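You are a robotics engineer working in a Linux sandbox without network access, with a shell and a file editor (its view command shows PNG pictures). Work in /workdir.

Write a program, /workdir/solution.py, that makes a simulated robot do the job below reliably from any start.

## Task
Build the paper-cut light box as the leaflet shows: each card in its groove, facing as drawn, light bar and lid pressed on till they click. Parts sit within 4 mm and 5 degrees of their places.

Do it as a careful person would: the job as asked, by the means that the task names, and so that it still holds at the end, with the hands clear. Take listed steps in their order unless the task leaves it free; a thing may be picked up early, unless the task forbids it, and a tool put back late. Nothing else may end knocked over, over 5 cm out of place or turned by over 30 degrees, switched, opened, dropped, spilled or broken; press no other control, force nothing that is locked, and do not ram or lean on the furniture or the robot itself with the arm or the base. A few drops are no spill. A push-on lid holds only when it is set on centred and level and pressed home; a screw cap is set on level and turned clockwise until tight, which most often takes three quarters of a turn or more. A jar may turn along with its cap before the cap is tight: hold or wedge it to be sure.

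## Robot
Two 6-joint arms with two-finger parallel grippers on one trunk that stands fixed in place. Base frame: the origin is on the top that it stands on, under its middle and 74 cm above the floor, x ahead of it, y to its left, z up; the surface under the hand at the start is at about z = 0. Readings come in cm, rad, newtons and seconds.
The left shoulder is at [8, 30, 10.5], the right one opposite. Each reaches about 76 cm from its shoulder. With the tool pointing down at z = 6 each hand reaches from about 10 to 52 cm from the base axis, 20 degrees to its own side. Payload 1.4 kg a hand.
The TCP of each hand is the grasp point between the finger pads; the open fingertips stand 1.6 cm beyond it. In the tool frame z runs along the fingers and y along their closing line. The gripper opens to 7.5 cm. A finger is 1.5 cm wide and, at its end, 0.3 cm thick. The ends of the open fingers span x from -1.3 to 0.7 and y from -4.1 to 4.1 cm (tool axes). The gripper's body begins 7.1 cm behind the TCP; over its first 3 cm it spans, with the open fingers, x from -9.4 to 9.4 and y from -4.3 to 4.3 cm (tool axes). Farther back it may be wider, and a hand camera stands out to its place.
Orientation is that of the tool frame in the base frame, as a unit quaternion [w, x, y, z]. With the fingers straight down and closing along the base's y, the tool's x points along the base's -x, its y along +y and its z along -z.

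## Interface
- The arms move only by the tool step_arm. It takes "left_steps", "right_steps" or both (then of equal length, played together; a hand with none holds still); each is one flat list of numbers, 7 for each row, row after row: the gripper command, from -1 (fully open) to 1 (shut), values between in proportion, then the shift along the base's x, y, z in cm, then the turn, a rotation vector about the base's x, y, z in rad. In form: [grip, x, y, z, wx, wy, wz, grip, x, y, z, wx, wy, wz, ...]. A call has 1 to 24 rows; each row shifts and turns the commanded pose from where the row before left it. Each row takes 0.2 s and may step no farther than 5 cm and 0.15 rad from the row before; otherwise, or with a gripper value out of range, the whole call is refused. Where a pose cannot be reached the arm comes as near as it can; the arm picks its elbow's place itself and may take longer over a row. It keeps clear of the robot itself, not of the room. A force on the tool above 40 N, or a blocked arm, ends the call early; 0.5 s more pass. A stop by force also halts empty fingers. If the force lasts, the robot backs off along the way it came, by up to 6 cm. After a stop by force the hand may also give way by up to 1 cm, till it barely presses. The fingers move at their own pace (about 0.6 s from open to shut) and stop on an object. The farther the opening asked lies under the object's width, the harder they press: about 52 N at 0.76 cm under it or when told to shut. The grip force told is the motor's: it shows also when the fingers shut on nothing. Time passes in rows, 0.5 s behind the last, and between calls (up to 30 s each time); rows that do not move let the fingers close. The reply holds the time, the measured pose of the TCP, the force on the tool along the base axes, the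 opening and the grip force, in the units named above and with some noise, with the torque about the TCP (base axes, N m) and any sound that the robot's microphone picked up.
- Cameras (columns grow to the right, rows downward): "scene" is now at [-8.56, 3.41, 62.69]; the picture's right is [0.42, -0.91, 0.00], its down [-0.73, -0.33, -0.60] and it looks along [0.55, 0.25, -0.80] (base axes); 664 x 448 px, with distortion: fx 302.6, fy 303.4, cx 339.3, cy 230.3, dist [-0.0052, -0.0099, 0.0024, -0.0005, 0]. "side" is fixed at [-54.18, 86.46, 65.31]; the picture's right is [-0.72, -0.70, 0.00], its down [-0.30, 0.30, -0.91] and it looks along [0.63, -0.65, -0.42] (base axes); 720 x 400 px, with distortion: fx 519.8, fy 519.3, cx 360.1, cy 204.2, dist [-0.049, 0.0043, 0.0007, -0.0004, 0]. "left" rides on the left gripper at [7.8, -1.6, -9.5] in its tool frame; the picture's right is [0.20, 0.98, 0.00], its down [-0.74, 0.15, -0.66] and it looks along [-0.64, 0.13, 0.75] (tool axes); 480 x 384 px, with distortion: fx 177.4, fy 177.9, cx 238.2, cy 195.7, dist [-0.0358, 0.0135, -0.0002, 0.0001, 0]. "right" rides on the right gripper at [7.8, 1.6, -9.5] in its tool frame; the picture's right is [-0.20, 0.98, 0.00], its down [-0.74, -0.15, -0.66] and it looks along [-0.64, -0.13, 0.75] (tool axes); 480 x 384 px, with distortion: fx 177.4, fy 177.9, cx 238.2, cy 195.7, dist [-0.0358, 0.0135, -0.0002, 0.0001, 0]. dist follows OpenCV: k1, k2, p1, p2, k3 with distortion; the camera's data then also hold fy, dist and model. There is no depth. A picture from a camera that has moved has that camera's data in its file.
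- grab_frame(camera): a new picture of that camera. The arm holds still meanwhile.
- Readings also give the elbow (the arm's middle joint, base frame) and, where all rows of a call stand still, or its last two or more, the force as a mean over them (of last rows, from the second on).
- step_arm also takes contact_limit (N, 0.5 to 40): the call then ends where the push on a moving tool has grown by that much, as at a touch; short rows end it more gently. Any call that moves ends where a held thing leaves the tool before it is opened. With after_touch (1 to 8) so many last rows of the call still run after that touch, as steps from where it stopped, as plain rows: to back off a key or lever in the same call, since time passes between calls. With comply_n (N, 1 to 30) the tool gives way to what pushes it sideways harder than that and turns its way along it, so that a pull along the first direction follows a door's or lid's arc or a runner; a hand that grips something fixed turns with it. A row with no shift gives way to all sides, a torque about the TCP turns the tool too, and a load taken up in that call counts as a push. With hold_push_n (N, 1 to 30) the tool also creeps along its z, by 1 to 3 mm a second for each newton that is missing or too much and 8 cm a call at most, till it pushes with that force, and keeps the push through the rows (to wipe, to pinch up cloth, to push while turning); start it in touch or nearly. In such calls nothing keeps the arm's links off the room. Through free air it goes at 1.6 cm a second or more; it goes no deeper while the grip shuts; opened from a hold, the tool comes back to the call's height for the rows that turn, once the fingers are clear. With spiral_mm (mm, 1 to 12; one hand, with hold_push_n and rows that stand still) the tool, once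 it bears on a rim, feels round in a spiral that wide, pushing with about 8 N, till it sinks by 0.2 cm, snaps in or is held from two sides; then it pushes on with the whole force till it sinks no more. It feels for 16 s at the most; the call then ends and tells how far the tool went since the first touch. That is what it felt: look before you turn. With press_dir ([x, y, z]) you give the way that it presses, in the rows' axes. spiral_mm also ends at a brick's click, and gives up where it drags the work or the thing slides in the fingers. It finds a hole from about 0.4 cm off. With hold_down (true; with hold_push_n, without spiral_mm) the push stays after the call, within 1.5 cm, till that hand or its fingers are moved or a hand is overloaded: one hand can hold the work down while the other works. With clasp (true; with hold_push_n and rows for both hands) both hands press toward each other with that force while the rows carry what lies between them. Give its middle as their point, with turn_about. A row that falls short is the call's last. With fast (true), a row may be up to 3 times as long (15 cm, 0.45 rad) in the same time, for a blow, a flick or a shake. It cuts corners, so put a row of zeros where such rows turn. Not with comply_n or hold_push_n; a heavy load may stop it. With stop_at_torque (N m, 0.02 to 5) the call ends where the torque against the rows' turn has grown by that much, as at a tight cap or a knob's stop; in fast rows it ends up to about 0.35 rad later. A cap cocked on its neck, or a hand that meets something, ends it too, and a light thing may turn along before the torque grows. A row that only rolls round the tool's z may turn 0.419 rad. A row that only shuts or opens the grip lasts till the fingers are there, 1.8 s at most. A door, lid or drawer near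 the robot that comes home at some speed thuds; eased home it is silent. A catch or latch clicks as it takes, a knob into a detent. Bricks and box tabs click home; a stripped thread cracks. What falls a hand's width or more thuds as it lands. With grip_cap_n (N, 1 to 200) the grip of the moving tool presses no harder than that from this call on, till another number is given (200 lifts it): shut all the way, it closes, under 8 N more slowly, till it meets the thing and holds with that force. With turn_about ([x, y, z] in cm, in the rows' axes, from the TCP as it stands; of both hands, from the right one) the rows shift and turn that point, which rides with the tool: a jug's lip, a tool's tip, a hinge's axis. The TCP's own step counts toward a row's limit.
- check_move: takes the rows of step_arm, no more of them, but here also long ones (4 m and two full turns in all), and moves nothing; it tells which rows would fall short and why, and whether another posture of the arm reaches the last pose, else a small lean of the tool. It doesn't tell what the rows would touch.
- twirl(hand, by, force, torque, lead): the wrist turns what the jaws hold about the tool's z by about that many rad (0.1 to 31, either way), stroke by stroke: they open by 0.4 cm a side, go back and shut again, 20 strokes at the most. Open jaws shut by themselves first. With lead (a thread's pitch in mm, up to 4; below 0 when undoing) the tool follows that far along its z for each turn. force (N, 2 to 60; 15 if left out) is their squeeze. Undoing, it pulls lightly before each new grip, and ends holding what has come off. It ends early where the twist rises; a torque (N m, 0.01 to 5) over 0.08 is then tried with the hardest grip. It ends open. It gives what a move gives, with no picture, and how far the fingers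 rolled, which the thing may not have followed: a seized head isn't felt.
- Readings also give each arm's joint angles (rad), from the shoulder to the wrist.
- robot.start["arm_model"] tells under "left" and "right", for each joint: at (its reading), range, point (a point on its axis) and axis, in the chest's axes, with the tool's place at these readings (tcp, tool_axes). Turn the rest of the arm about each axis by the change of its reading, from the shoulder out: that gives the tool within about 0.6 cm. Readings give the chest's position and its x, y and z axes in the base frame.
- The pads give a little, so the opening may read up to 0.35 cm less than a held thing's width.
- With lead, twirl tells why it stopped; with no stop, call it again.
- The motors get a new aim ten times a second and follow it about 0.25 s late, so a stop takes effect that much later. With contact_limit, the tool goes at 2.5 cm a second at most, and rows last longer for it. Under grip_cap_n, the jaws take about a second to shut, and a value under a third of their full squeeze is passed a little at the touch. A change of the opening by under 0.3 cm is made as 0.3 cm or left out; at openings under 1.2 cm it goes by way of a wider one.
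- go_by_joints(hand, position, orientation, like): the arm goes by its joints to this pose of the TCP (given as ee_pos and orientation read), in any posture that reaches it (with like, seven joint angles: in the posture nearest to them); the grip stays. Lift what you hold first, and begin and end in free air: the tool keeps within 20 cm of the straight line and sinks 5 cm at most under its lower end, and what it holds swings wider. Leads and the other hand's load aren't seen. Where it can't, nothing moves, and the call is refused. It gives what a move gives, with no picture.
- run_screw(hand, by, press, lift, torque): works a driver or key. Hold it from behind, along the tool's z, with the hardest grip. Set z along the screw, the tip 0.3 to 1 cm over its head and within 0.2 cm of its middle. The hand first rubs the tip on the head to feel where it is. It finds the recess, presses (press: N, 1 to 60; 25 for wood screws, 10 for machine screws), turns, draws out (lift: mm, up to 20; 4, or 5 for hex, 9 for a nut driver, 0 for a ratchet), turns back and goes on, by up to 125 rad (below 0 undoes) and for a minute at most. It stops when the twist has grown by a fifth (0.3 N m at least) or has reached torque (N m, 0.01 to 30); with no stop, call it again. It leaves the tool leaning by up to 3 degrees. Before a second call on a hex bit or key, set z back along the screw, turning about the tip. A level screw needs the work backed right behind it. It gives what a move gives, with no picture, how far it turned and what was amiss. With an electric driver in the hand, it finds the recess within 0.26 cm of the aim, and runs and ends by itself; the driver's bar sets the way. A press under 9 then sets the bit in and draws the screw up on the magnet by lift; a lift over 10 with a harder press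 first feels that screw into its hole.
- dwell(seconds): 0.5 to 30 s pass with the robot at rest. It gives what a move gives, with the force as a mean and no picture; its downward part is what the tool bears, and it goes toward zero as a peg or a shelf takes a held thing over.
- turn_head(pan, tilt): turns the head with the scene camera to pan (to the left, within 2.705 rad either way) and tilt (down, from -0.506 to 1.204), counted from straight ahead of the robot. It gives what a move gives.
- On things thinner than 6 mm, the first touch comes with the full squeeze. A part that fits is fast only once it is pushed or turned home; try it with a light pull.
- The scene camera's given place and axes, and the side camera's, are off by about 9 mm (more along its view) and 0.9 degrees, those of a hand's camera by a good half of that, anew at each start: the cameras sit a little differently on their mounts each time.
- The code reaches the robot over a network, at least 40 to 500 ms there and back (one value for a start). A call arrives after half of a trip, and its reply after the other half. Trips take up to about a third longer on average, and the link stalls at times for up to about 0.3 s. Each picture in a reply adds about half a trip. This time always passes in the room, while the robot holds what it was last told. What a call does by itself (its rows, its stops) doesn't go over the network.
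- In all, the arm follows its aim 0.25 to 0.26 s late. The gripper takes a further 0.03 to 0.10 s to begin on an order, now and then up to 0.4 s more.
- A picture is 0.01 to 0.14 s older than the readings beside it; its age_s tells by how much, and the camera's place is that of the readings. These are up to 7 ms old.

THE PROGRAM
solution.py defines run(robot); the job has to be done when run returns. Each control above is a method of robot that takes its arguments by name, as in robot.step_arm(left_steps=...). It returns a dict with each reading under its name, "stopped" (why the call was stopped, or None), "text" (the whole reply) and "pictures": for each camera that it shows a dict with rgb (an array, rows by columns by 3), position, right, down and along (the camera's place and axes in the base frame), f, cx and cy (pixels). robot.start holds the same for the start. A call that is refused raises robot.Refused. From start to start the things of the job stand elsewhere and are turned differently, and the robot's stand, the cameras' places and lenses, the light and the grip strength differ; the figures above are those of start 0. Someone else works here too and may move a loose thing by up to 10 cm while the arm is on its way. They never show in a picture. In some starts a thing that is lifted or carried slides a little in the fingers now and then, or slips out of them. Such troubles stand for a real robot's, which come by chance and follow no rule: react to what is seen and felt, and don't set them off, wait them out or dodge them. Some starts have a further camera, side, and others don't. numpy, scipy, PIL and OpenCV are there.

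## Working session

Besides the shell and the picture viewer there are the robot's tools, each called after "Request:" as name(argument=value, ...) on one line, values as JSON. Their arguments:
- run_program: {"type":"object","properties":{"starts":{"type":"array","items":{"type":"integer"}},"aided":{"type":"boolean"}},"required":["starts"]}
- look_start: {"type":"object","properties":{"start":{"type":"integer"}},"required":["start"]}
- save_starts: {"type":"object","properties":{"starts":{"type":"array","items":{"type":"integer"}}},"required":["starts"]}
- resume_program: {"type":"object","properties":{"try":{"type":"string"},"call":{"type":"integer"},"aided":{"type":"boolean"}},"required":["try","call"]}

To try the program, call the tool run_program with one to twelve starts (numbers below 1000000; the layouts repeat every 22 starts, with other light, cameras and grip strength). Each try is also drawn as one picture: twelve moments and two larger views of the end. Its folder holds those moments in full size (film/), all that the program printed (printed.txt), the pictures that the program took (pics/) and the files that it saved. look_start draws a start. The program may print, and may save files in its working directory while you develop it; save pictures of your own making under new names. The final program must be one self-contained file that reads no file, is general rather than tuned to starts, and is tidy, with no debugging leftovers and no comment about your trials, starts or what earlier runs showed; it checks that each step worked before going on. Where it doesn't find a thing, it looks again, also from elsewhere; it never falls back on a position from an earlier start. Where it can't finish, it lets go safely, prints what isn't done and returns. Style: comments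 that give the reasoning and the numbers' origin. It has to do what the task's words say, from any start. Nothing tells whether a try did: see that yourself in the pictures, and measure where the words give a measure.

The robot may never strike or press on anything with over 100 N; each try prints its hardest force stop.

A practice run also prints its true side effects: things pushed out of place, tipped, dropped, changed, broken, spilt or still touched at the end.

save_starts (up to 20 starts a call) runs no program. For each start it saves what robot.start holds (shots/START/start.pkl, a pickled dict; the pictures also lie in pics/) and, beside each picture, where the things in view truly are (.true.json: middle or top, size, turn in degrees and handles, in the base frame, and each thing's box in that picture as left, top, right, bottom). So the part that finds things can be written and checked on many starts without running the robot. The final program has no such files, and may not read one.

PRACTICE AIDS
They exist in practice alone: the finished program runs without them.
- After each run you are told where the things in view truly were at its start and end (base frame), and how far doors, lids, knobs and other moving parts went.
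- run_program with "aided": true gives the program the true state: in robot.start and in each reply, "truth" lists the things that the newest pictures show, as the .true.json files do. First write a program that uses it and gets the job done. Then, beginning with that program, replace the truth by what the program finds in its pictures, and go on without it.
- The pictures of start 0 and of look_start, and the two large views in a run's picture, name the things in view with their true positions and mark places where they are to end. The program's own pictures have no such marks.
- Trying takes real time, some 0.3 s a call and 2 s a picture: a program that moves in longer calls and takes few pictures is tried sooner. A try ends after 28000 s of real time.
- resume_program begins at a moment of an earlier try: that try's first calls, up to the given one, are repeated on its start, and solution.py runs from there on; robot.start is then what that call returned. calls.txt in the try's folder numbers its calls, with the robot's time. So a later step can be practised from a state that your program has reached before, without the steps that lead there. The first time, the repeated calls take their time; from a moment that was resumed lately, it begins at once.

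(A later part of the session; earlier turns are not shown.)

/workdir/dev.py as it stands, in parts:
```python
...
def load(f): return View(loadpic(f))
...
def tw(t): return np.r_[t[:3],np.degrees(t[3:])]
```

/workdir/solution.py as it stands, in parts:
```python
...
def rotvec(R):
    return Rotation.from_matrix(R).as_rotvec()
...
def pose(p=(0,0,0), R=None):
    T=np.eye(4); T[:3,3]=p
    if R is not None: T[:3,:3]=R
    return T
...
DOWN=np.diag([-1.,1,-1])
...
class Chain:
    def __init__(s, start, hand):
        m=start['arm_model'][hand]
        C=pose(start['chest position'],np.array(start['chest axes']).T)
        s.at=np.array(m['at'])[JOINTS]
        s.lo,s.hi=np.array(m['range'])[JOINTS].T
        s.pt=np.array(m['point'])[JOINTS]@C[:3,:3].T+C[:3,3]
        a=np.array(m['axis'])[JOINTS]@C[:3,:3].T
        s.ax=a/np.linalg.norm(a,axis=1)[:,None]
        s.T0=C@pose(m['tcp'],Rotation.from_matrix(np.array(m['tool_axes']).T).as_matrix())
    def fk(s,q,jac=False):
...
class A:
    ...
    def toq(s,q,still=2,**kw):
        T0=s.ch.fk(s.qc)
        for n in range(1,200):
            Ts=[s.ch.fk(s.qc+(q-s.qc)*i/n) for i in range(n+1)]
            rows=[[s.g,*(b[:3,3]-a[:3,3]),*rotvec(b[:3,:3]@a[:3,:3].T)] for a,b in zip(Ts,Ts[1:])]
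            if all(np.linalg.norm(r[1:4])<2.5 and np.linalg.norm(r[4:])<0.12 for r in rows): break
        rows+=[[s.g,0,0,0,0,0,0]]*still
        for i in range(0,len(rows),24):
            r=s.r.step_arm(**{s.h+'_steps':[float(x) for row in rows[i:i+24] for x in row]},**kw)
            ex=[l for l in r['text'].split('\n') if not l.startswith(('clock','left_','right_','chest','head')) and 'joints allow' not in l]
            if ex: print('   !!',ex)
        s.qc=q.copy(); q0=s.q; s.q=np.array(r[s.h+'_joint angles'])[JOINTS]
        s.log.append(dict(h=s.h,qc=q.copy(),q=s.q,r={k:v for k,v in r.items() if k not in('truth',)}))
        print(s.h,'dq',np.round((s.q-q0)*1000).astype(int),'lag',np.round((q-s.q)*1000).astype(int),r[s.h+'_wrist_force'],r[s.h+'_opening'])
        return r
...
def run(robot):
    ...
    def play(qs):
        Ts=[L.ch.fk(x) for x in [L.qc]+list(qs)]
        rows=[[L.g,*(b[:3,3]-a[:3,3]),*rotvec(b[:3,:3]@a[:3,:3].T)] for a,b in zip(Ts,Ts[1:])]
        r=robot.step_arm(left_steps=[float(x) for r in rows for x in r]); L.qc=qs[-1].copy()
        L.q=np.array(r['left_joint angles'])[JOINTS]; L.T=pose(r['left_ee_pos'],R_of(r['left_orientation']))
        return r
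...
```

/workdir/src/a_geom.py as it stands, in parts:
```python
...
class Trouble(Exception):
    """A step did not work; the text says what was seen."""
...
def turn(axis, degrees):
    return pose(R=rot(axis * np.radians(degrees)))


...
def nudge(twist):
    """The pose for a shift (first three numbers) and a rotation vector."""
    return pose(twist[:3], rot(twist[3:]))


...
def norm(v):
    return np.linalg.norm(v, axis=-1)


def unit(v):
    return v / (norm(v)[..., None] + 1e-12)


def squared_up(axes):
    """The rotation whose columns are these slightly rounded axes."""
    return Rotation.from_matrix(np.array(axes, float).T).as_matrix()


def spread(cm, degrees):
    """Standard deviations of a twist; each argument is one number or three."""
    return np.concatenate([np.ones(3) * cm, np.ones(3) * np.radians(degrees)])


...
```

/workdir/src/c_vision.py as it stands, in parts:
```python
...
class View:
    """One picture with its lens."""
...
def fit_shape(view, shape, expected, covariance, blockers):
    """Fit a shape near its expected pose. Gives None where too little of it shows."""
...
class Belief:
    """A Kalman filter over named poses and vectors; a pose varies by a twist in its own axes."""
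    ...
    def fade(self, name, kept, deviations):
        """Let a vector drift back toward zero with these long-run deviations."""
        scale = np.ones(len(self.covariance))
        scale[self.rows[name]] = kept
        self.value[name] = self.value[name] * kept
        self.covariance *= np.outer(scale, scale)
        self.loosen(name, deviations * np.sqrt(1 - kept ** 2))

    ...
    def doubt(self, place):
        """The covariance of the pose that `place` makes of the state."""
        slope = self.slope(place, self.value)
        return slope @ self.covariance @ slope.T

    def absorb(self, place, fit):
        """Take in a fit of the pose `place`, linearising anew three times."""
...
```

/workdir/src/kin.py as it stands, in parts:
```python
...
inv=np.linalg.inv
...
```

View /workdir/v/a.png

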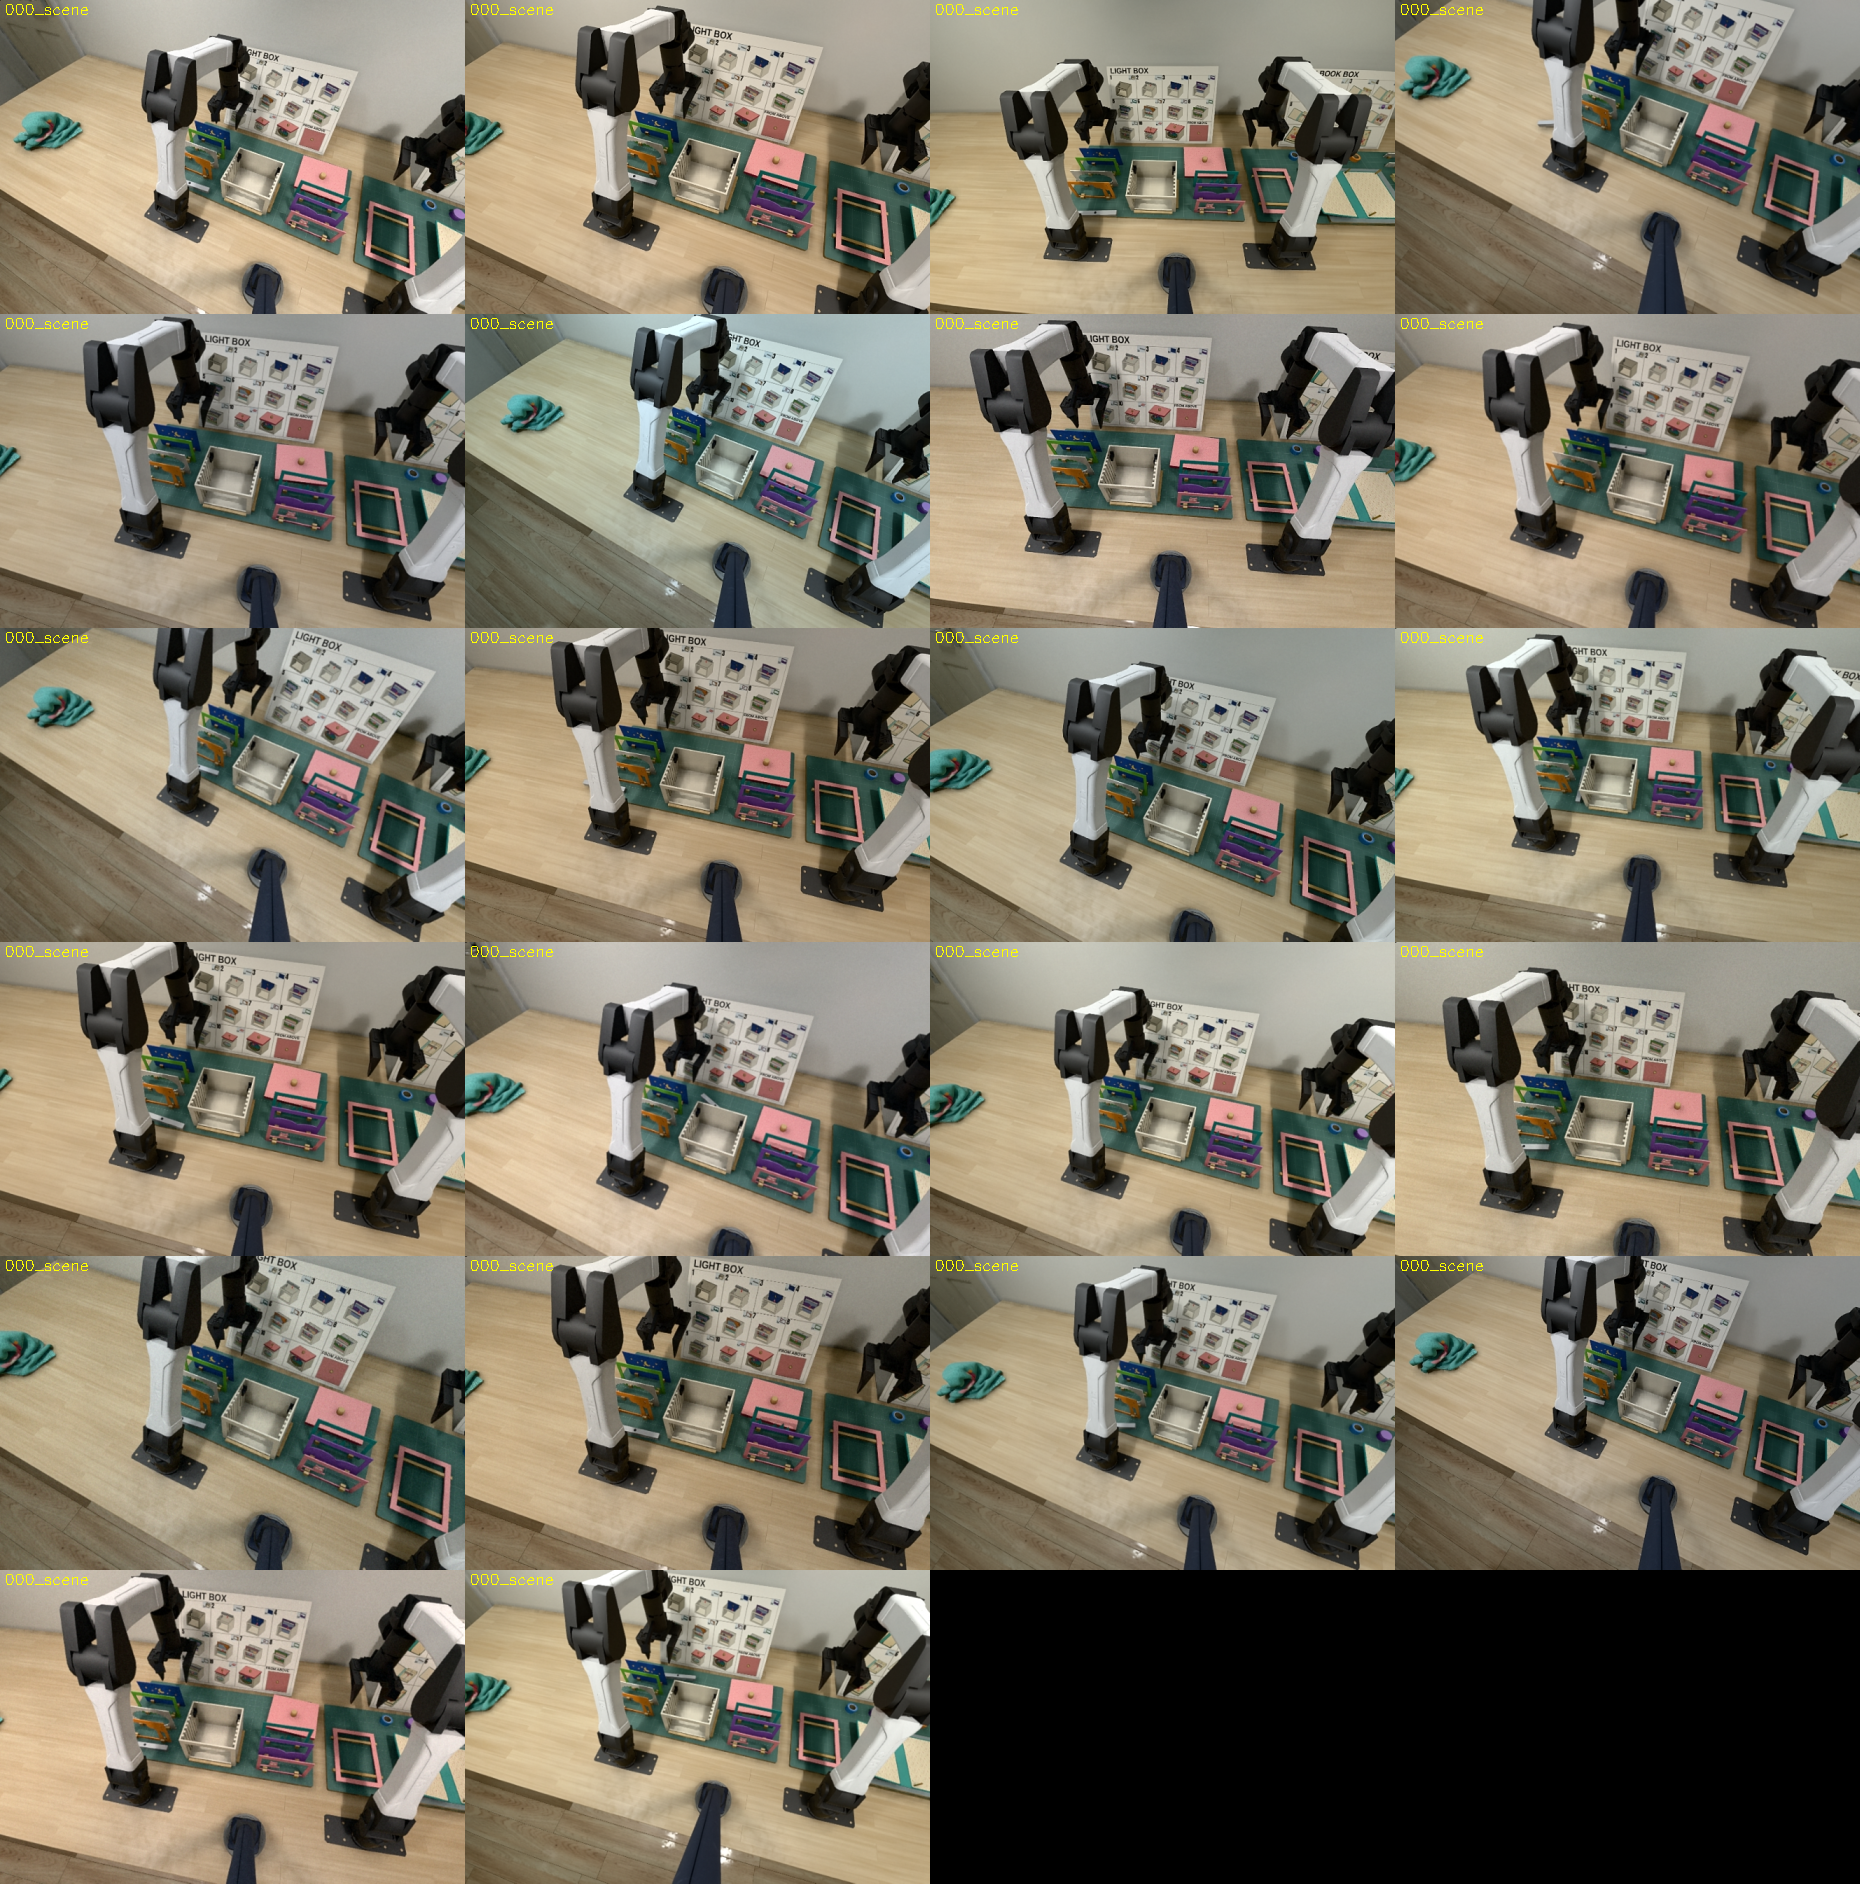

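```bash
cd /workdir && cat > src/d_arm.py <<'E'
# ----------------------------------------------------------------------- arms

HANDS = ('left', 'right')
SIDE = {'left': 1, 'right': -1}
OTHER = {'left': 'right', 'right': 'left'}
JOINTS = [0, 1, 3, 4, 5, 6]                         # the third reading is a fixed joint
MOUNT = {hand: pose((7.785, -1.617 * s, -9.5), squared_up(
    [(0.203 * s, 0.979, 0), (-0.738, 0.153 * s, -0.657), (-0.643, 0.133 * s, 0.754)])) for hand, s in SIDE.items()}
# Measured on the arm: how far each joint trails its command through friction,
# and how stiff it is in N cm per rad.
FRICTION_LAG = np.array([8, 19, 19, 20, 19, 18]) * 1e-3
STIFFNESS = np.array([8000, 8000, 8000, 1000, 1000, 1000])
LEVER = np.array([1, 1, 1, 15, 15, 15])             # weighs a turn by how far it moves a held part


class Chain:
    """One arm's kinematics, for one set of joint angles or a stack of them."""

    def __init__(self, start, hand):
        model = start['arm_model'][hand]
        chest = pose(start['chest position'], squared_up(start['chest axes']))
        self.at = np.array(model['at'])[JOINTS]
        self.low, self.high = np.array(model['range'])[JOINTS].T
        self.points = xf(chest, np.array(model['point'])[JOINTS])
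        self.axes = unit(np.array(model['axis'])[JOINTS] @ chest[:3, :3].T)
        self.home = chest @ pose(model['tcp'], squared_up(model['tool_axes']))
        self.screws = np.zeros((6, 4, 4))
        self.screws[:, :3, :3] = np.cross(np.eye(3), self.axes[:, None])
        self.screws[:, :3, 3] = np.cross(self.points, self.axes)

    def frames(self, q):
        """The tool's pose, and a point on and the direction of each joint's axis."""
        angle = (q - self.at)[..., None, None]
        moves = np.eye(4) + np.sin(angle) * self.screws + (1 - np.cos(angle)) * (self.screws @ self.screws)
        for i in range(1, 6):
            moves[..., i, :, :] = moves[..., i - 1, :, :] @ moves[..., i, :, :]
        turned = moves[..., :3, :3]
        return (moves[..., 5, :, :] @ self.home, (turned @ self.points[..., None])[..., 0] + moves[..., :3, 3],
                (turned @ self.axes[..., None])[..., 0])

    def tool(self, q):
        return self.frames(q)[0]

    def jacobian(self, q):
        T, points, axes = self.frames(q)
        return T, np.concatenate([np.cross(axes, T[..., None, :3, 3] - points), axes], -1).swapaxes(-1, -2)

    def solve(self, goal, near):
        """Joint angles for tool poses, and their room to the joint limits (below 0: out of reach)."""
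        q = np.broadcast_to(near, goal.shape[:-2] + (6,)).copy()
        for _ in range(30):
            T, J = self.jacobian(q)
            spin = rotvec((goal[..., :3, :3] @ T[..., :3, :3].swapaxes(-1, -2)).reshape(-1, 3, 3))
            miss = np.concatenate([goal[..., :3, 3] - T[..., :3, 3], spin.reshape(q.shape[:-1] + (3,))], -1) * LEVER
            if np.abs(miss).max() < 1e-3:
                break
            Jt = (J * LEVER[:, None]).swapaxes(-1, -2)
            step = np.linalg.solve(Jt @ Jt.swapaxes(-1, -2) + 0.1 * np.eye(6), Jt @ miss[..., None])[..., 0]
            q += step * np.minimum(1, 0.5 / (np.abs(step).max(-1, keepdims=True) + 1e-9))
        return q, np.where(norm(miss) < 0.02, self.room(q), -1.0)

    def room(self, q):
        return np.minimum(q - self.low, self.high - q).min(-1)


class Arm:
    """Moves one arm along paths of joint angles, commanding ahead by the friction lag."""

    def __init__(self, robot, hand):
        self.robot, self.hand, self.chain = robot, hand, Chain(robot.start, hand)
        self.q, self.aim = self.chain.at.copy(), self.chain.at.copy()
        self.lag = np.array([-FRICTION_LAG, FRICTION_LAG])
        self.grip, self.opening, self.heard = -1.0, robot.start[hand + '_opening'], ''

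    def send(self, commands, pace=1.0, rest=0):
        """Play joint commands as rows; at pace 1 a row is 3 cm or 0.14 rad long."""
        line = [self.aim]
        for command in commands:
            step = gap(self.chain.tool(line[-1]), self.chain.tool(command))
            size = max(norm(step[:3]) / 3, norm(step[3:]) / 0.14, np.abs(command - line[-1]).max() / 0.14)
            line += list(np.linspace(line[-1], command, int(size / pace) + 2)[1:])
        line += line[-1:] * rest
        T = self.chain.tool(np.array(line))
        rows = np.hstack([np.full((len(T) - 1, 1), self.grip), np.diff(T[:, :3, 3], axis=0),
                          rotvec(T[1:, :3, :3] @ T[:-1, :3, :3].swapaxes(1, 2))])
        for first in range(0, len(rows), 24):
            reply = self.robot.step_arm(**{self.hand + '_steps': rows[first:first + 24].ravel().tolist()})
            self.read(reply)
            if reply['stopped'] or any(words in reply['text'] for words in ('out of reach', 'would meet')):
                # The robot then takes the place where it stands as its command.
                self.aim = self.q.copy()
                raise Trouble(f'the {self.hand} arm was stopped: {reply["stopped"] or "it fell short"}')
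        self.aim = line[-1]

    def read(self, reply):
        w, x, y, z = reply[self.hand + '_orientation']
        self.read_pose(pose(reply[self.hand + '_ee_pos'], Rotation.from_quat([x, y, z, w]).as_matrix()))
        self.opening, self.reply = reply[self.hand + '_opening'], reply
        self.heard += reply['text'].lower()

    def read_pose(self, T):
        """The tool's pose is told more finely than the joint angles are."""
        self.q = self.chain.solve(T, self.q)[0]

    def follow(self, path, pace=1.0, learn=True):
        """Make the joints' readings run along the path. In free air, learn their lag anew."""
        commands, before, lead = [], self.q, self.aim - self.q
        for q in path:
            # The full lag is led once a joint has to go 4 mrad one way.
            lead = np.clip(lead + 10 * (q - before), *self.lag)
            commands.append(q + lead)
            before = q
        self.send(commands, pace, rest=1)
        if learn:
            self.lag += 0.6 * (self.lag == lead) * np.clip(self.aim - self.q - self.lag, -0.01, 0.01)

    def jaws(self, opening):
        self.grip = 1 - opening / 3.75
        self.send([], rest=3)


E
cat > x1.py <<'E'
import pickle
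np.set_printoptions(precision=2,suppress=True,linewidth=200)
def run(robot):
    log=[]; dice=np.random.default_rng(1); DOWN=pose(R=np.diag([-1.,1,-1]))
    A={h:Arm(robot,h) for h in HANDS}
    def go(a,T,fine=False,pic=True):
        q,m=a.chain.solve(T,a.q)
        if m<.06: print('skip',T[:3,3],m); return
        a.follow(np.linspace(a.q,q,3 if fine else 8)[1:],.5 if fine else 1)
        e=(xf(a.chain.tool(a.q),[0,0,10])-xf(T,[0,0,10]))*10
        print(a.hand,int(fine),'err mm',e,'dq',((a.q-q)*1000).round(),'lag',(a.lag*1000).round().astype(int).tolist())
        if pic: log.append((a.hand,a.q.copy(),a.aim.copy(),robot.grab_frame(camera=a.hand)['pictures'][a.hand]))
    try:
        robot.turn_head(pan=.2,tilt=1.)
        for h,a in A.items():
            s=-SIDE[h]; P=lambda p,t,yaw=90,l=0: pose(p)@turn(Z,s*yaw)@turn(Y,-t)@turn(X,l)@DOWN
            go(a,P((38,-30*s,22),25,0),pic=False)
        robot.grab_frame(camera='scene')
        for h,a in A.items():
            s=-SIDE[h]; P=lambda p,t,yaw=90,l=0: pose(p)@turn(Z,s*yaw)@turn(Y,-t)@turn(X,l)@DOWN
            T0=P((25,11,21),28 if h=='left' else 38); go(a,T0); robot.grab_frame(camera='scene')
            if 'side' in robot.start['pictures']: robot.grab_frame(camera='side')
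            for i in range(14): go(a,T0@nudge(dice.normal(size=6)*spread(.3,1)*(1 if i<8 else .3)),True)
            n=0
            while n<12:
                T=P(dice.uniform((20,5,17),(33,20,26)),dice.uniform(5,40),dice.uniform(20,110),dice.uniform(-15,15))
                if a.chain.solve(T,a.q)[1]>.08: go(a,T); n+=1
            go(a,P((35,-30*s,22),25,0),pic=False)
            go(a,P((22,-52*s,24),30,-55),pic=False)
        robot.grab_frame(camera='scene')
    finally: pickle.dump((robot.start,log),open('log.pkl','wb'))
E
cat src/[a-d]_*.py x1.py > solution.py
```

```text
(no output)
```

Request:
run_program(starts=[0,5,14], aided=true)

```text
start 0: the program ran to its end; ended at 124 s after 121 calls; force stops 0; side effects: none; picture: runs/009_start0/film.png
truly, at the start (base frame, cm): scalloped mount middle [27.3, 33.5, 5.9], turned -90.0 degrees; grass layer middle [32.4, 33.5, 5.9], turned -90.0 degrees; owl layer middle [18.3, -7.5, 5.9], turned -90.0 degrees; tree layer middle [22.8, 33.5, 5.9], turned -90.0 degrees; fir layer middle [28.2, -7.5, 5.9], turned -90.0 degrees; hill layer middle [23.4, -7.5, 5.9], turned -90.0 degrees; sky layer middle [37.0, 33.5, 5.9], turned -90.0 degrees; battery light bar middle [17.7, 32.1, 1.7], turned -86.0 degrees; light box lid middle [38.7, -7.4, 2.4], turned -89.0 degrees; washi tape roll middle [42.9, -41.0, 1.7], turned -90.0 degrees; pink page frame middle [27.5, -29.5, 1.9], turned -90.0 degrees; light box case middle [25.0, 13.0, 6.2], turned -90.0 degrees; sequin pot middle [42.9, -49.0, 2.0], turned -90.0 degrees; teal cover front middle [26.9, -46.9, 3.3], turned to 12.0 degrees (shut 90.0, open 0.0); light box leaflet middle [59.5, 14.9, 13.3], turned -90.0 degrees; teal cover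 spine middle [26.9, -54.8, 1.9], turned to -0.0 degrees (shut 90.0, open 0.0)
truly, at the end (base frame, cm): scalloped mount middle [27.3, 33.5, 5.9], turned -90.0 degrees; grass layer middle [32.4, 33.5, 5.9], turned -90.0 degrees; owl layer middle [18.3, -7.5, 5.9], turned -90.0 degrees; tree layer middle [22.8, 33.5, 5.9], turned -90.0 degrees; fir layer middle [28.2, -7.5, 5.9], turned -90.0 degrees; hill layer middle [23.4, -7.5, 5.9], turned -90.0 degrees; sky layer middle [37.0, 33.5, 5.9], turned -90.0 degrees; battery light bar middle [17.7, 32.1, 1.7], turned -86.0 degrees; light box lid middle [38.7, -7.4, 2.4], turned -89.0 degrees; teal cover front middle [26.9, -46.9, 3.3], turned to 12.0 degrees (shut 90.0, open 0.0); teal cover spine middle [26.9, -54.8, 1.9], turned to -0.0 degrees (shut 90.0, open 0.0); teal book cover middle [26.9, -63.0, 3.3], turned -90.0 degrees; book box project board middle [31.5, -58.0, 0.9], turned -90.0 degrees; sequin pot middle [42.9, -49.0, 2.0], turned -90.0 degrees; long page strip middle [26.5, -76.0, 2.2], turned 0.0 degrees; pink page frame middle [27.5, -29.5, 1.9], turned -90.0 degrees
truly, parts that move: teal cover front turns from 90 (shut) to 0 (open) degrees: 12 at the start, 12 to 12 on the way, 12 at the end; teal cover spine turns from 90 (shut) to 0 (open) degrees: -0 at the start, -0 to -0 on the way, -0 at the end
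0.41] dq [ -1.   7. -11.   3.   4.   2.] lag [[-8, -30, -27, -25, -18, -16], [6, 23, 13, 31, 13, 14]]
right 1 err mm [-1.28  0.9  -0.14] dq [ 3. -0.  1. -2. -1. -1.] lag [[-8, -30, -27, -25, -18, -16], [4, 23, 12, 31, 13, 14]]
right 1 err mm [ 1.15 -1.45 -1.25] dq [-3.  4. -5.  7.  1.  1.] lag [[-6, -32, -27, -29, -19, -16], [4, 23, 15, 31, 13, 14]]
right 1 err mm [ 1.68 -2.07  1.29] dq [-4. -4. -1.  5.  0. -6.] lag [[-6, -32, -27, -29, -19, -13], [7, 23, 15, 28, 13, 14]]
right 1 err mm [-0.05  0.61  1.22] dq [-0. -4.  3. -5. -2. -3.] lag [[-6, -30, -27, -26, -19, -13], [7, 23, 13, 28, 14, 16]]
right 1 err mm [ 1.07 -0.44  0.84] dq [-1. -6.  8. -7.  3.  3.] lag [[-6, -30, -31, -26, -19, -13], [8, 27, 13, 32, 14, 14]]
right 0 err mm [-0.86 -0.24  1.91] dq [ 1. -6.  1.  1. -1. -0.] lag [[-6, -27, -31, -27, -18, -13], [8, 27, 12, 32, 14, 14]]
right 0 err mm [-2.91  3.66  1.52] dq [ 6. -3.  2. -6. -7. -2.] lag [[-6, -27, -33, -27, -18, -13], [4, 29, 12, 35, 18, 16]]
right 0 err mm [ 0.57  0.07 -1.97] dq [ -2.  10. -11.   7.  -1.   3.] lag [[-6, -33, -33, -31, -18, -14], [5, 29, 18, 35, 18, 16]]
right 0 err mm [0.83 0.35 2.06] dq [  1.   5. -17.  11.   3.  -1.] lag [[-7, -33, -27, -31, -20, -14], [5, 26, 18, 35, 18, 16]]
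right 0 err mm [-1.29 -0.25  6.05] dq [-2. -9. -7.  5. -8. -2.] lag [[-7, -27, -22, -31, -20, -14], [6, 26, 18, 32, 23, 17]]
right 0 err mm [ 1.56 -3.2  -1.59] dq [-2. -1.  6.  2.  7.  1.] lag [[-5, -27, -26, -31, -20, -14], [6, 27, 18, 31, 19, 17]]
right 0 err mm [-2.28 -2.72 -8.37] dq [ 1.  8. 17. -2. -0.  2.] lag [[-6, -27, -26, -31, -19, -15], [6, 27, 12, 32, 19, 17]]
right 0 err mm [0.93 9.13 0.55] dq [  4.   2.  -0. -27.  -2.  -5.] lag [[-6, -29, -26, -25, -19, -15], [4, 27, 12, 32, 20, 20]]
right 0 err mm [-0.43  0.33  0.69] dq [ 0.  2. -6.  5. -1.  2.] lag [[-6, -29, -22, -28, -19, -16], [4, 26, 12, 32, 20, 20]]
right 0 err mm [ 1.34 -1.83  0.02] dq [-4.  1. -2.  4.  1. -0.] lag [[-4, -29, -22, -28, -19, -16], [4, 26, 14, 29, 19, 20]]
right 0 err mm [-1.53 -0.39 -0.87] dq [ 1. -0.  2.  3. -2.  5.] lag [[-4, -29, -23, -28, -18, -20], [4, 26, 14, 28, 19, 20]]
right 0 err mm [-0.67  1.09  2.14] dq [  5. -10.  10. -10.   4.  -1.] lag [[-7, -24, -23, -22, -20, -19], [4, 26, 8, 28, 19, 20]]
right 0 err mm [-1.11 -1.    2.43] dq [-6. -5. -5.  6. -5. -5.] lag [[-3, -21, -23, -22, -17, -16], [4, 26, 11, 24, 19, 20]]
right 0 err mm [-6.01 -1.99  2.  ] dq [  1. -10.   2.   3.  27.  19.] lag [[-4, -15, -23, -24, -17, -16], [4, 26, 10, 24, 13, 14]]

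start 5: the program ran to its end; ended at 154 s after 121 calls; force stops 0; side effects: none; picture: runs/009_start5/film.png
truly, at the start (base frame, cm): scalloped mount middle [27.3, 33.5, 5.9], turned -90.0 degrees; grass layer middle [32.4, 33.5, 5.9], turned -90.0 degrees; owl layer middle [18.3, -7.5, 5.9], turned -90.0 degrees; tree layer middle [22.8, 33.5, 5.9], turned -90.0 degrees; fir layer middle [28.2, -7.5, 5.9], turned -90.0 degrees; hill layer middle [23.4, -7.5, 5.9], turned -90.0 degrees; sky layer middle [37.0, 33.5, 5.9], turned -90.0 degrees; battery light bar middle [45.0, 34.1, 1.7], turned 76.0 degrees; light box lid middle [37.5, -5.6, 2.4], turned -90.0 degrees; washi tape roll middle [42.9, -41.0, 1.7], turned -90.0 degrees; pink page frame middle [27.5, -29.5, 1.9], turned -90.0 degrees; light box case middle [25.0, 13.0, 6.2], turned -90.0 degrees; sequin pot middle [42.9, -49.0, 2.0], turned -90.0 degrees; teal cover front middle [26.9, -46.9, 3.3], turned to 12.0 degrees (shut 90.0, open 0.0); light box leaflet middle [59.2, 14.2, 13.3], turned -89.0 degrees; teal cover spine middle [26.9, -54.8, 1.9], turned to -0.0 degrees (shut 90.0, open 0.0)
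truly, at the end (base frame, cm): scalloped mount middle [27.3, 33.5, 5.9], turned -90.0 degrees; grass layer middle [32.4, 33.5, 5.9], turned -90.0 degrees; owl layer middle [18.3, -7.5, 5.9], turned -90.0 degrees; tree layer middle [22.8, 33.5, 5.9], turned -90.0 degrees; fir layer middle [28.2, -7.5, 5.9], turned -90.0 degrees; hill layer middle [23.4, -7.5, 5.9], turned -90.0 degrees; sky layer middle [37.0, 33.5, 5.9], turned -90.0 degrees; battery light bar middle [45.0, 34.1, 1.7], turned 76.0 degrees; light box lid middle [37.5, -5.6, 2.4], turned -90.0 degrees; teal cover front middle [26.9, -46.9, 3.3], turned to 12.0 degrees (shut 90.0, open 0.0); teal cover spine middle [26.9, -54.8, 1.9], turned to -0.0 degrees (shut 90.0, open 0.0); teal book cover middle [26.9, -63.0, 3.3], turned -90.0 degrees; book box project board middle [31.5, -58.0, 0.9], turned -90.0 degrees; sequin pot middle [42.9, -49.0, 2.0], turned -90.0 degrees; pink page frame middle [27.5, -29.5, 1.9], turned -90.0 degrees; washi tape roll middle [42.9, -41.0, 1.7], turned -90.0 degrees
truly, parts that move: teal cover front turns from 90 (shut) to 0 (open) degrees: 12 at the start, 12 to 12 on the way, 12 at the end; teal cover spine turns from 90 (shut) to 0 (open) degrees: -0 at the start, -0 to -0 on the way, -0 at the end
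m [-0.98  0.17  0.04] dq [ 1. -0.  0.  0. -1.  1.] lag [[-8, -32, -28, -26, -20, -13], [8, 23, 18, 30, 20, 16]]
right 1 err mm [ 0.81 -0.    0.97] dq [ 1.  1. -5.  3.  4.  2.] lag [[-8, -32, -25, -26, -20, -14], [8, 23, 18, 28, 18, 16]]
right 1 err mm [-0.92  0.32 -1.89] dq [ 2.  6. -4.  4.  0. -1.] lag [[-9, -35, -25, -28, -20, -13], [8, 23, 20, 28, 18, 16]]
right 1 err mm [-0.72 -0.34  0.62] dq [ 0. -1. -2.  3. -1.  4.] lag [[-9, -35, -24, -28, -20, -16], [8, 23, 20, 26, 19, 16]]
right 1 err mm [1.61 0.51 1.02] dq [-2. -3.  3. -6. -0. -2.] lag [[-8, -33, -24, -24, -20, -14], [8, 23, 18, 26, 19, 16]]
right 1 err mm [-0.71  0.8  -0.72] dq [ 3.  5. -5.  2.  2.  4.] lag [[-8, -33, -21, -24, -20, -14], [7, 20, 18, 25, 19, 14]]
right 0 err mm [-0.97 -0.84  1.87] dq [ 3. -9.  4.  0.  5.  1.] lag [[-10, -28, -21, -25, -22, -14], [7, 20, 15, 25, 19, 13]]
right 0 err mm [ 0.6  -1.64 -1.07] dq [ -5. -14.  26. -16.  -4.  -2.] lag [[-7, -28, -27, -25, -22, -14], [7, 26, 15, 31, 21, 15]]
right 0 err mm [-0.94  0.38 -1.85] dq [ 2.  4. -2.  2.  2.  8.] lag [[-7, -30, -27, -26, -24, -19], [5, 26, 16, 31, 21, 15]]
right 0 err mm [-1.86  1.14  1.19] dq [ 4.  2. -7.  5.  0.  1.] lag [[-10, -30, -22, -26, -24, -19], [5, 25, 16, 28, 21, 14]]
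right 0 err mm [ 2.55 -0.09  5.6 ] dq [-4. -9. -1. -5.  2.  0.] lag [[-10, -25, -21, -26, -24, -19], [7, 25, 16, 31, 20, 14]]
right 0 err mm [ 0.71 -2.07 -3.22] dq [-1. 10. -6.  8.  3. -2.] lag [[-9, -25, -18, -26, -24, -19], [7, 19, 16, 26, 18, 15]]
right 0 err mm [-1.52 -0.88 -4.45] dq [2. 7. 5. 1. 0. 0.] lag [[-10, -29, -18, -26, -24, -19], [7, 19, 13, 25, 18, 15]]
right 0 err mm [0.04 1.6  0.04] dq [ -2.  -2.   2.  -8.  -7. -12.] lag [[-10, -28, -18, -21, -24, -19], [9, 19, 12, 25, 22, 21]]
right 0 err mm [-0.85 -0.26  1.83] dq [ 1. -4. -0.  2. -1.  2.] lag [[-11, -28, -17, -22, -24, -20], [9, 21, 12, 25, 22, 21]]
right 0 err mm [1.42 1.16 0.77] dq [ 0.  1. -2. -4.  4.  1.] lag [[-11, -29, -17, -22, -24, -20], [9, 21, 13, 27, 20, 20]]
right 0 err mm [-1.05  1.66 -0.61] dq [ -1.   7. -11.   5.  -8.  -1.] lag [[-11, -29, -11, -22, -19, -20], [9, 17, 13, 25, 20, 20]]
right 0 err mm [ 0.54 -1.03  1.55] dq [-1. -2. -4.  4.  1. -4.] lag [[-10, -28, -11, -25, -20, -17], [9, 17, 16, 25, 20, 20]]
right 0 err mm [-0.24  0.81  3.12] dq [ 3. -3. -8.  6.  2.  7.] lag [[-12, -26, -11, -25, -21, -21], [9, 17, 20, 21, 20, 20]]
right 0 err mm [-3.35 -2.2   2.5 ] dq [-6. -7. -1.  0.  8.  4.] lag [[-8, -21, -11, -25, -21, -21], [9, 17, 21, 21, 15, 18]]

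start 14: the program ran to its end; ended at 153 s after 121 calls; force stops 0; side effects: none; picture: runs/009_start14/film.png
truly, at the start (base frame, cm): scalloped mount middle [27.3, 33.5, 5.9], turned -90.0 degrees; grass layer middle [32.4, 33.5, 5.9], turned -90.0 degrees; owl layer middle [18.3, -7.5, 5.9], turned -90.0 degrees; tree layer middle [22.8, 33.5, 5.9], turned -90.0 degrees; fir layer middle [28.2, -7.5, 5.9], turned -90.0 degrees; hill layer middle [23.4, -7.5, 5.9], turned -90.0 degrees; sky layer middle [37.0, 33.5, 5.9], turned -90.0 degrees; battery light bar middle [43.0, 30.8, 1.7], turned 88.0 degrees; light box lid middle [37.6, -6.2, 2.4], turned -91.0 degrees; washi tape roll middle [42.9, -41.0, 1.7], turned -90.0 degrees; pink page frame middle [27.5, -29.5, 1.9], turned -90.0 degrees; sequin pot middle [42.9, -49.0, 2.0], turned -90.0 degrees; light box case middle [25.0, 13.0, 6.2], turned -90.0 degrees; teal cover front middle [26.9, -46.9, 3.3], turned to 12.0 degrees (shut 90.0, open 0.0); light box leaflet middle [58.6, 13.0, 13.3], turned -90.0 degrees; teal cover spine middle [26.9, -54.8, 1.9], turned to -0.0 degrees (shut 90.0, open 0.0)
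truly, at the end (base frame, cm): scalloped mount middle [27.3, 33.5, 5.9], turned -90.0 degrees; grass layer middle [32.4, 33.5, 5.9], turned -90.0 degrees; owl layer middle [18.3, -7.5, 5.9], turned -90.0 degrees; tree layer middle [22.8, 33.5, 5.9], turned -90.0 degrees; fir layer middle [28.2, -7.5, 5.9], turned -90.0 degrees; hill layer middle [23.4, -7.5, 5.9], turned -90.0 degrees; sky layer middle [37.0, 33.5, 5.9], turned -90.0 degrees; battery light bar middle [43.0, 30.8, 1.7], turned 88.0 degrees; light box lid middle [37.6, -6.2, 2.4], turned -91.0 degrees; teal cover front middle [26.9, -46.9, 3.3], turned to 12.0 degrees (shut 90.0, open 0.0); teal cover spine middle [26.9, -54.8, 1.9], turned to -0.0 degrees (shut 90.0, open 0.0); teal book cover middle [26.9, -63.0, 3.3], turned -90.0 degrees; book box project board middle [31.5, -58.0, 0.9], turned -90.0 degrees; sequin pot middle [42.9, -49.0, 2.0], turned -90.0 degrees; long page strip middle [26.5, -76.0, 2.2], turned 0.0 degrees; pink page frame middle [27.5, -29.5, 1.9], turned -90.0 degrees
truly, parts that move: teal cover front turns from 90 (shut) to 0 (open) degrees: 12 at the start, 12 to 12 on the way, 12 at the end; teal cover spine turns from 90 (shut) to 0 (open) degrees: -0 at the start, -0 to -0 on the way, -0 at the end
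mm [ 0.08  0.13 -0.47] dq [ 2.  1. -0. -0.  3. -2.] lag [[-8, -29, -24, -24, -19, -13], [7, 19, 17, 24, 16, 14]]
right 1 err mm [0.52 0.24 1.98] dq [ 0.  1. -8.  5.  2.  4.] lag [[-8, -29, -19, -24, -19, -15], [7, 19, 17, 21, 16, 14]]
right 1 err mm [ 1.27 -0.23  0.3 ] dq [-1.  4. -7.  5.  1. -5.] lag [[-7, -31, -19, -27, -19, -12], [7, 19, 22, 21, 16, 14]]
right 1 err mm [ 1.78  0.07 -0.04] dq [-4. -3.  7. -8. -1.  1.] lag [[-7, -31, -23, -27, -19, -12], [9, 19, 22, 26, 16, 14]]
right 1 err mm [-1.47 -0.06 -1.23] dq [ 0.  2. -0.  2. -5. -2.] lag [[-7, -33, -23, -28, -19, -12], [9, 19, 22, 26, 19, 14]]
right 1 err mm [-1.38 -1.23  1.15] dq [ 3. -3. -3.  7.  3. -1.] lag [[-7, -33, -22, -28, -19, -12], [7, 21, 22, 21, 17, 14]]
right 0 err mm [0.12 0.41 1.44] dq [  1. -10.  10. -11.   2.   2.] lag [[-8, -27, -22, -22, -20, -12], [7, 21, 16, 21, 17, 13]]
right 0 err mm [-3.26  2.02 -0.16] dq [  7. -12.  21. -15.  -3.  -1.] lag [[-8, -27, -28, -22, -20, -12], [3, 27, 16, 27, 18, 13]]
right 0 err mm [ 1.5  -1.39 -1.5 ] dq [-3.  2.  1.  1.  2.  5.] lag [[-8, -28, -28, -23, -22, -15], [5, 27, 15, 27, 18, 13]]
right 0 err mm [ 1.1  -1.8   1.42] dq [-4. -2. -4.  7. -1. -0.] lag [[-5, -28, -25, -23, -21, -15], [5, 28, 15, 23, 18, 13]]
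right 0 err mm [-0.21  2.25  5.9 ] dq [ 0. -6. -5. -5. -4. -3.] lag [[-5, -24, -22, -23, -21, -15], [5, 28, 15, 26, 21, 15]]
right 0 err mm [ 1.57 -1.39 -3.94] dq [-2. 10. -3.  3.  4. -2.] lag [[-4, -24, -20, -23, -21, -15], [5, 22, 15, 24, 18, 16]]
right 0 err mm [-1.71 -0.94 -4.46] dq [ 2. -1. 18. -8. -0.  3.] lag [[-5, -24, -20, -23, -21, -17], [5, 22, 9, 29, 18, 16]]
right 0 err mm [ 1.49 10.32 -0.21] dq [ -1.   9. -11. -25. -10.  -9.] lag [[-5, -29, -20, -17, -21, -17], [6, 22, 15, 29, 24, 22]]
right 0 err mm [-1.12 -1.71 -1.68] dq [-1.  2. -2.  8. -3. -3.] lag [[-5, -29, -19, -22, -19, -15], [6, 21, 15, 29, 24, 22]]
right 0 err mm [-0.08 -0.89  0.33] dq [ 0.  1. -4.  6.  2.  5.] lag [[-5, -30, -19, -22, -19, -15], [6, 21, 18, 25, 23, 18]]
right 0 err mm [-0.56 -1.28 -0.11] dq [-1.  1. -5.  8. -3. -1.] lag [[-5, -30, -16, -22, -17, -15], [6, 20, 18, 21, 23, 18]]
right 0 err mm [-0.76 -1.43  1.55] dq [ 2. -6.  1.  3.  3. -2.] lag [[-6, -27, -16, -24, -19, -14], [6, 20, 17, 21, 23, 18]]
right 0 err mm [-0.16 -0.63  3.4 ] dq [ 0. -5. -7.  5.  3.  5.] lag [[-6, -24, -16, -24, -21, -17], [6, 20, 21, 18, 23, 18]]
right 0 err mm [-3.64 -2.91 -0.63] dq [ 8.  2.  1. -1. 30. 21.] lag [[-11, -25, -16, -23, -21, -17], [6, 20, 20, 18, 17, 12]]
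```

```bash
ls /workdir/runs
```

```text
002_start1
004_start0
005_start10
006_start10
007_start1
007_start10
008_start1
009_start0
009_start14
009_start5
```

```bash
cd /workdir && cat > t10.py <<'E'
exec(open('dev.py').read())
W=pose([25,13,.9]); ALL=[]
for s in(0,5,14):
    st,log=pickle.load(open(f'runs/009_start{s}/log.pkl','rb'))
    for h in HANDS:
        ch=Chain(st,h); b=Belief(); b.set('m',MOUNT[h],spread((.3,.3,.55),.4)); b.set('o',np.zeros(6),np.radians([1,1,1,2,2,3])); wd=np.radians(.5)*np.ones(6); b.set('w',np.zeros(6),wd)
        v=View(st['pictures'][h])
        for k in(-1,1):
            pl=lambda x:inv(x['m'])@pose(k*3.75*Y); f=fit_shape(v,FINGERS[k],pl(b.value),b.doubt(pl),[]); b.absorb(pl,f)
        m0=(b['m'],b.covariance[:6,:6].copy())
        D=[];qp=ch.at; dq=[]
        for hh,q,aim,p in log:
            if hh!=h: continue
            v=View(p); q2=ch.solve(v.told@inv(MOUNT[h]),q)[0]; dq.append(tw(gap(ch.tool(q),ch.tool(q2))))
            b.fade('w',np.exp(-norm(q2-qp)),wd); qp=q2
            pl=lambda x:inv(ch.tool(q2+x['o']+x['w'])@x['m'])@W
            bl=[(inv(b['m'])@pose(k*3.75*Y),FINGERS[k].planes,.15) for k in(-1,1)]
            f=fit_shape(v,CASE,pl(b.value),b.doubt(pl),bl)
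            if f is None or f.support<.6: print('bad',s,h,f and f.support); continue
            b.absorb(pl,f); D.append((q2,aim,f.M,f.information))
        print(s,h,len(D),np.degrees(b['o']),tw(gap(m0[0],b['m'])),'told-read',np.mean(dq,0),np.std(dq,0))
        ALL.append((s,h,st['arm_model'],{k:st[k] for k in('chest position','chest axes','arm_model')},m0,D))
pickle.dump(ALL,open('cal.pkl','wb'))
E
python t10.py
```

```text
0 left 27 [ 3.2  -2.71  1.76 -3.17  1.22  1.44] [-0.27 -0.04 -0.07 -0.45  1.19  0.29] told-read [-0.07  0.05 -0.07  0.03  0.08  0.07] [0.03 0.02 0.03 0.07 0.05 0.07]
0 right 27 [ 1.63 -1.12  1.66 -2.58  0.77  1.62] [ 0.09 -0.06 -0.07 -0.42 -0.39 -0.14] told-read [-0.02  0.02 -0.01  0.   -0.02  0.08] [0.03 0.02 0.02 0.07 0.05 0.07]
5 left 27 [ 0.44  0.91 -0.54  1.41  1.85 -0.58] [-0.01  0.04 -0.01  0.16  0.06  0.03] told-read [ 0.03 -0.03 -0.1  -0.05  0.05  0.  ] [0.03 0.05 0.02 0.12 0.09 0.12]
5 right 27 [-0.92  1.28 -0.16  2.86  0.19 -2.46] [-0.08  0.11 -0.03  0.58  0.35 -0.01] told-read [-0.   -0.02 -0.03  0.01 -0.06 -0.02] [0.04 0.03 0.03 0.13 0.1  0.09]
14 left 27 [ 0.08  0.77 -0.26  1.4   2.24  0.65] [ 0.06  0.04 -0.    0.2  -0.25 -0.03] told-read [ 0.01  0.01 -0.14 -0.05 -0.04  0.02] [0.03 0.05 0.02 0.13 0.06 0.14]
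14 right 27 [ 1.78 -1.3   1.8  -2.03  1.42  2.73] [ 0.09 -0.06 -0.06 -0.49 -0.38 -0.06] told-read [ 0.02 -0.02 -0.04  0.07  0.02 -0.05] [0.04 0.05 0.03 0.12 0.09 0.1 ]
```

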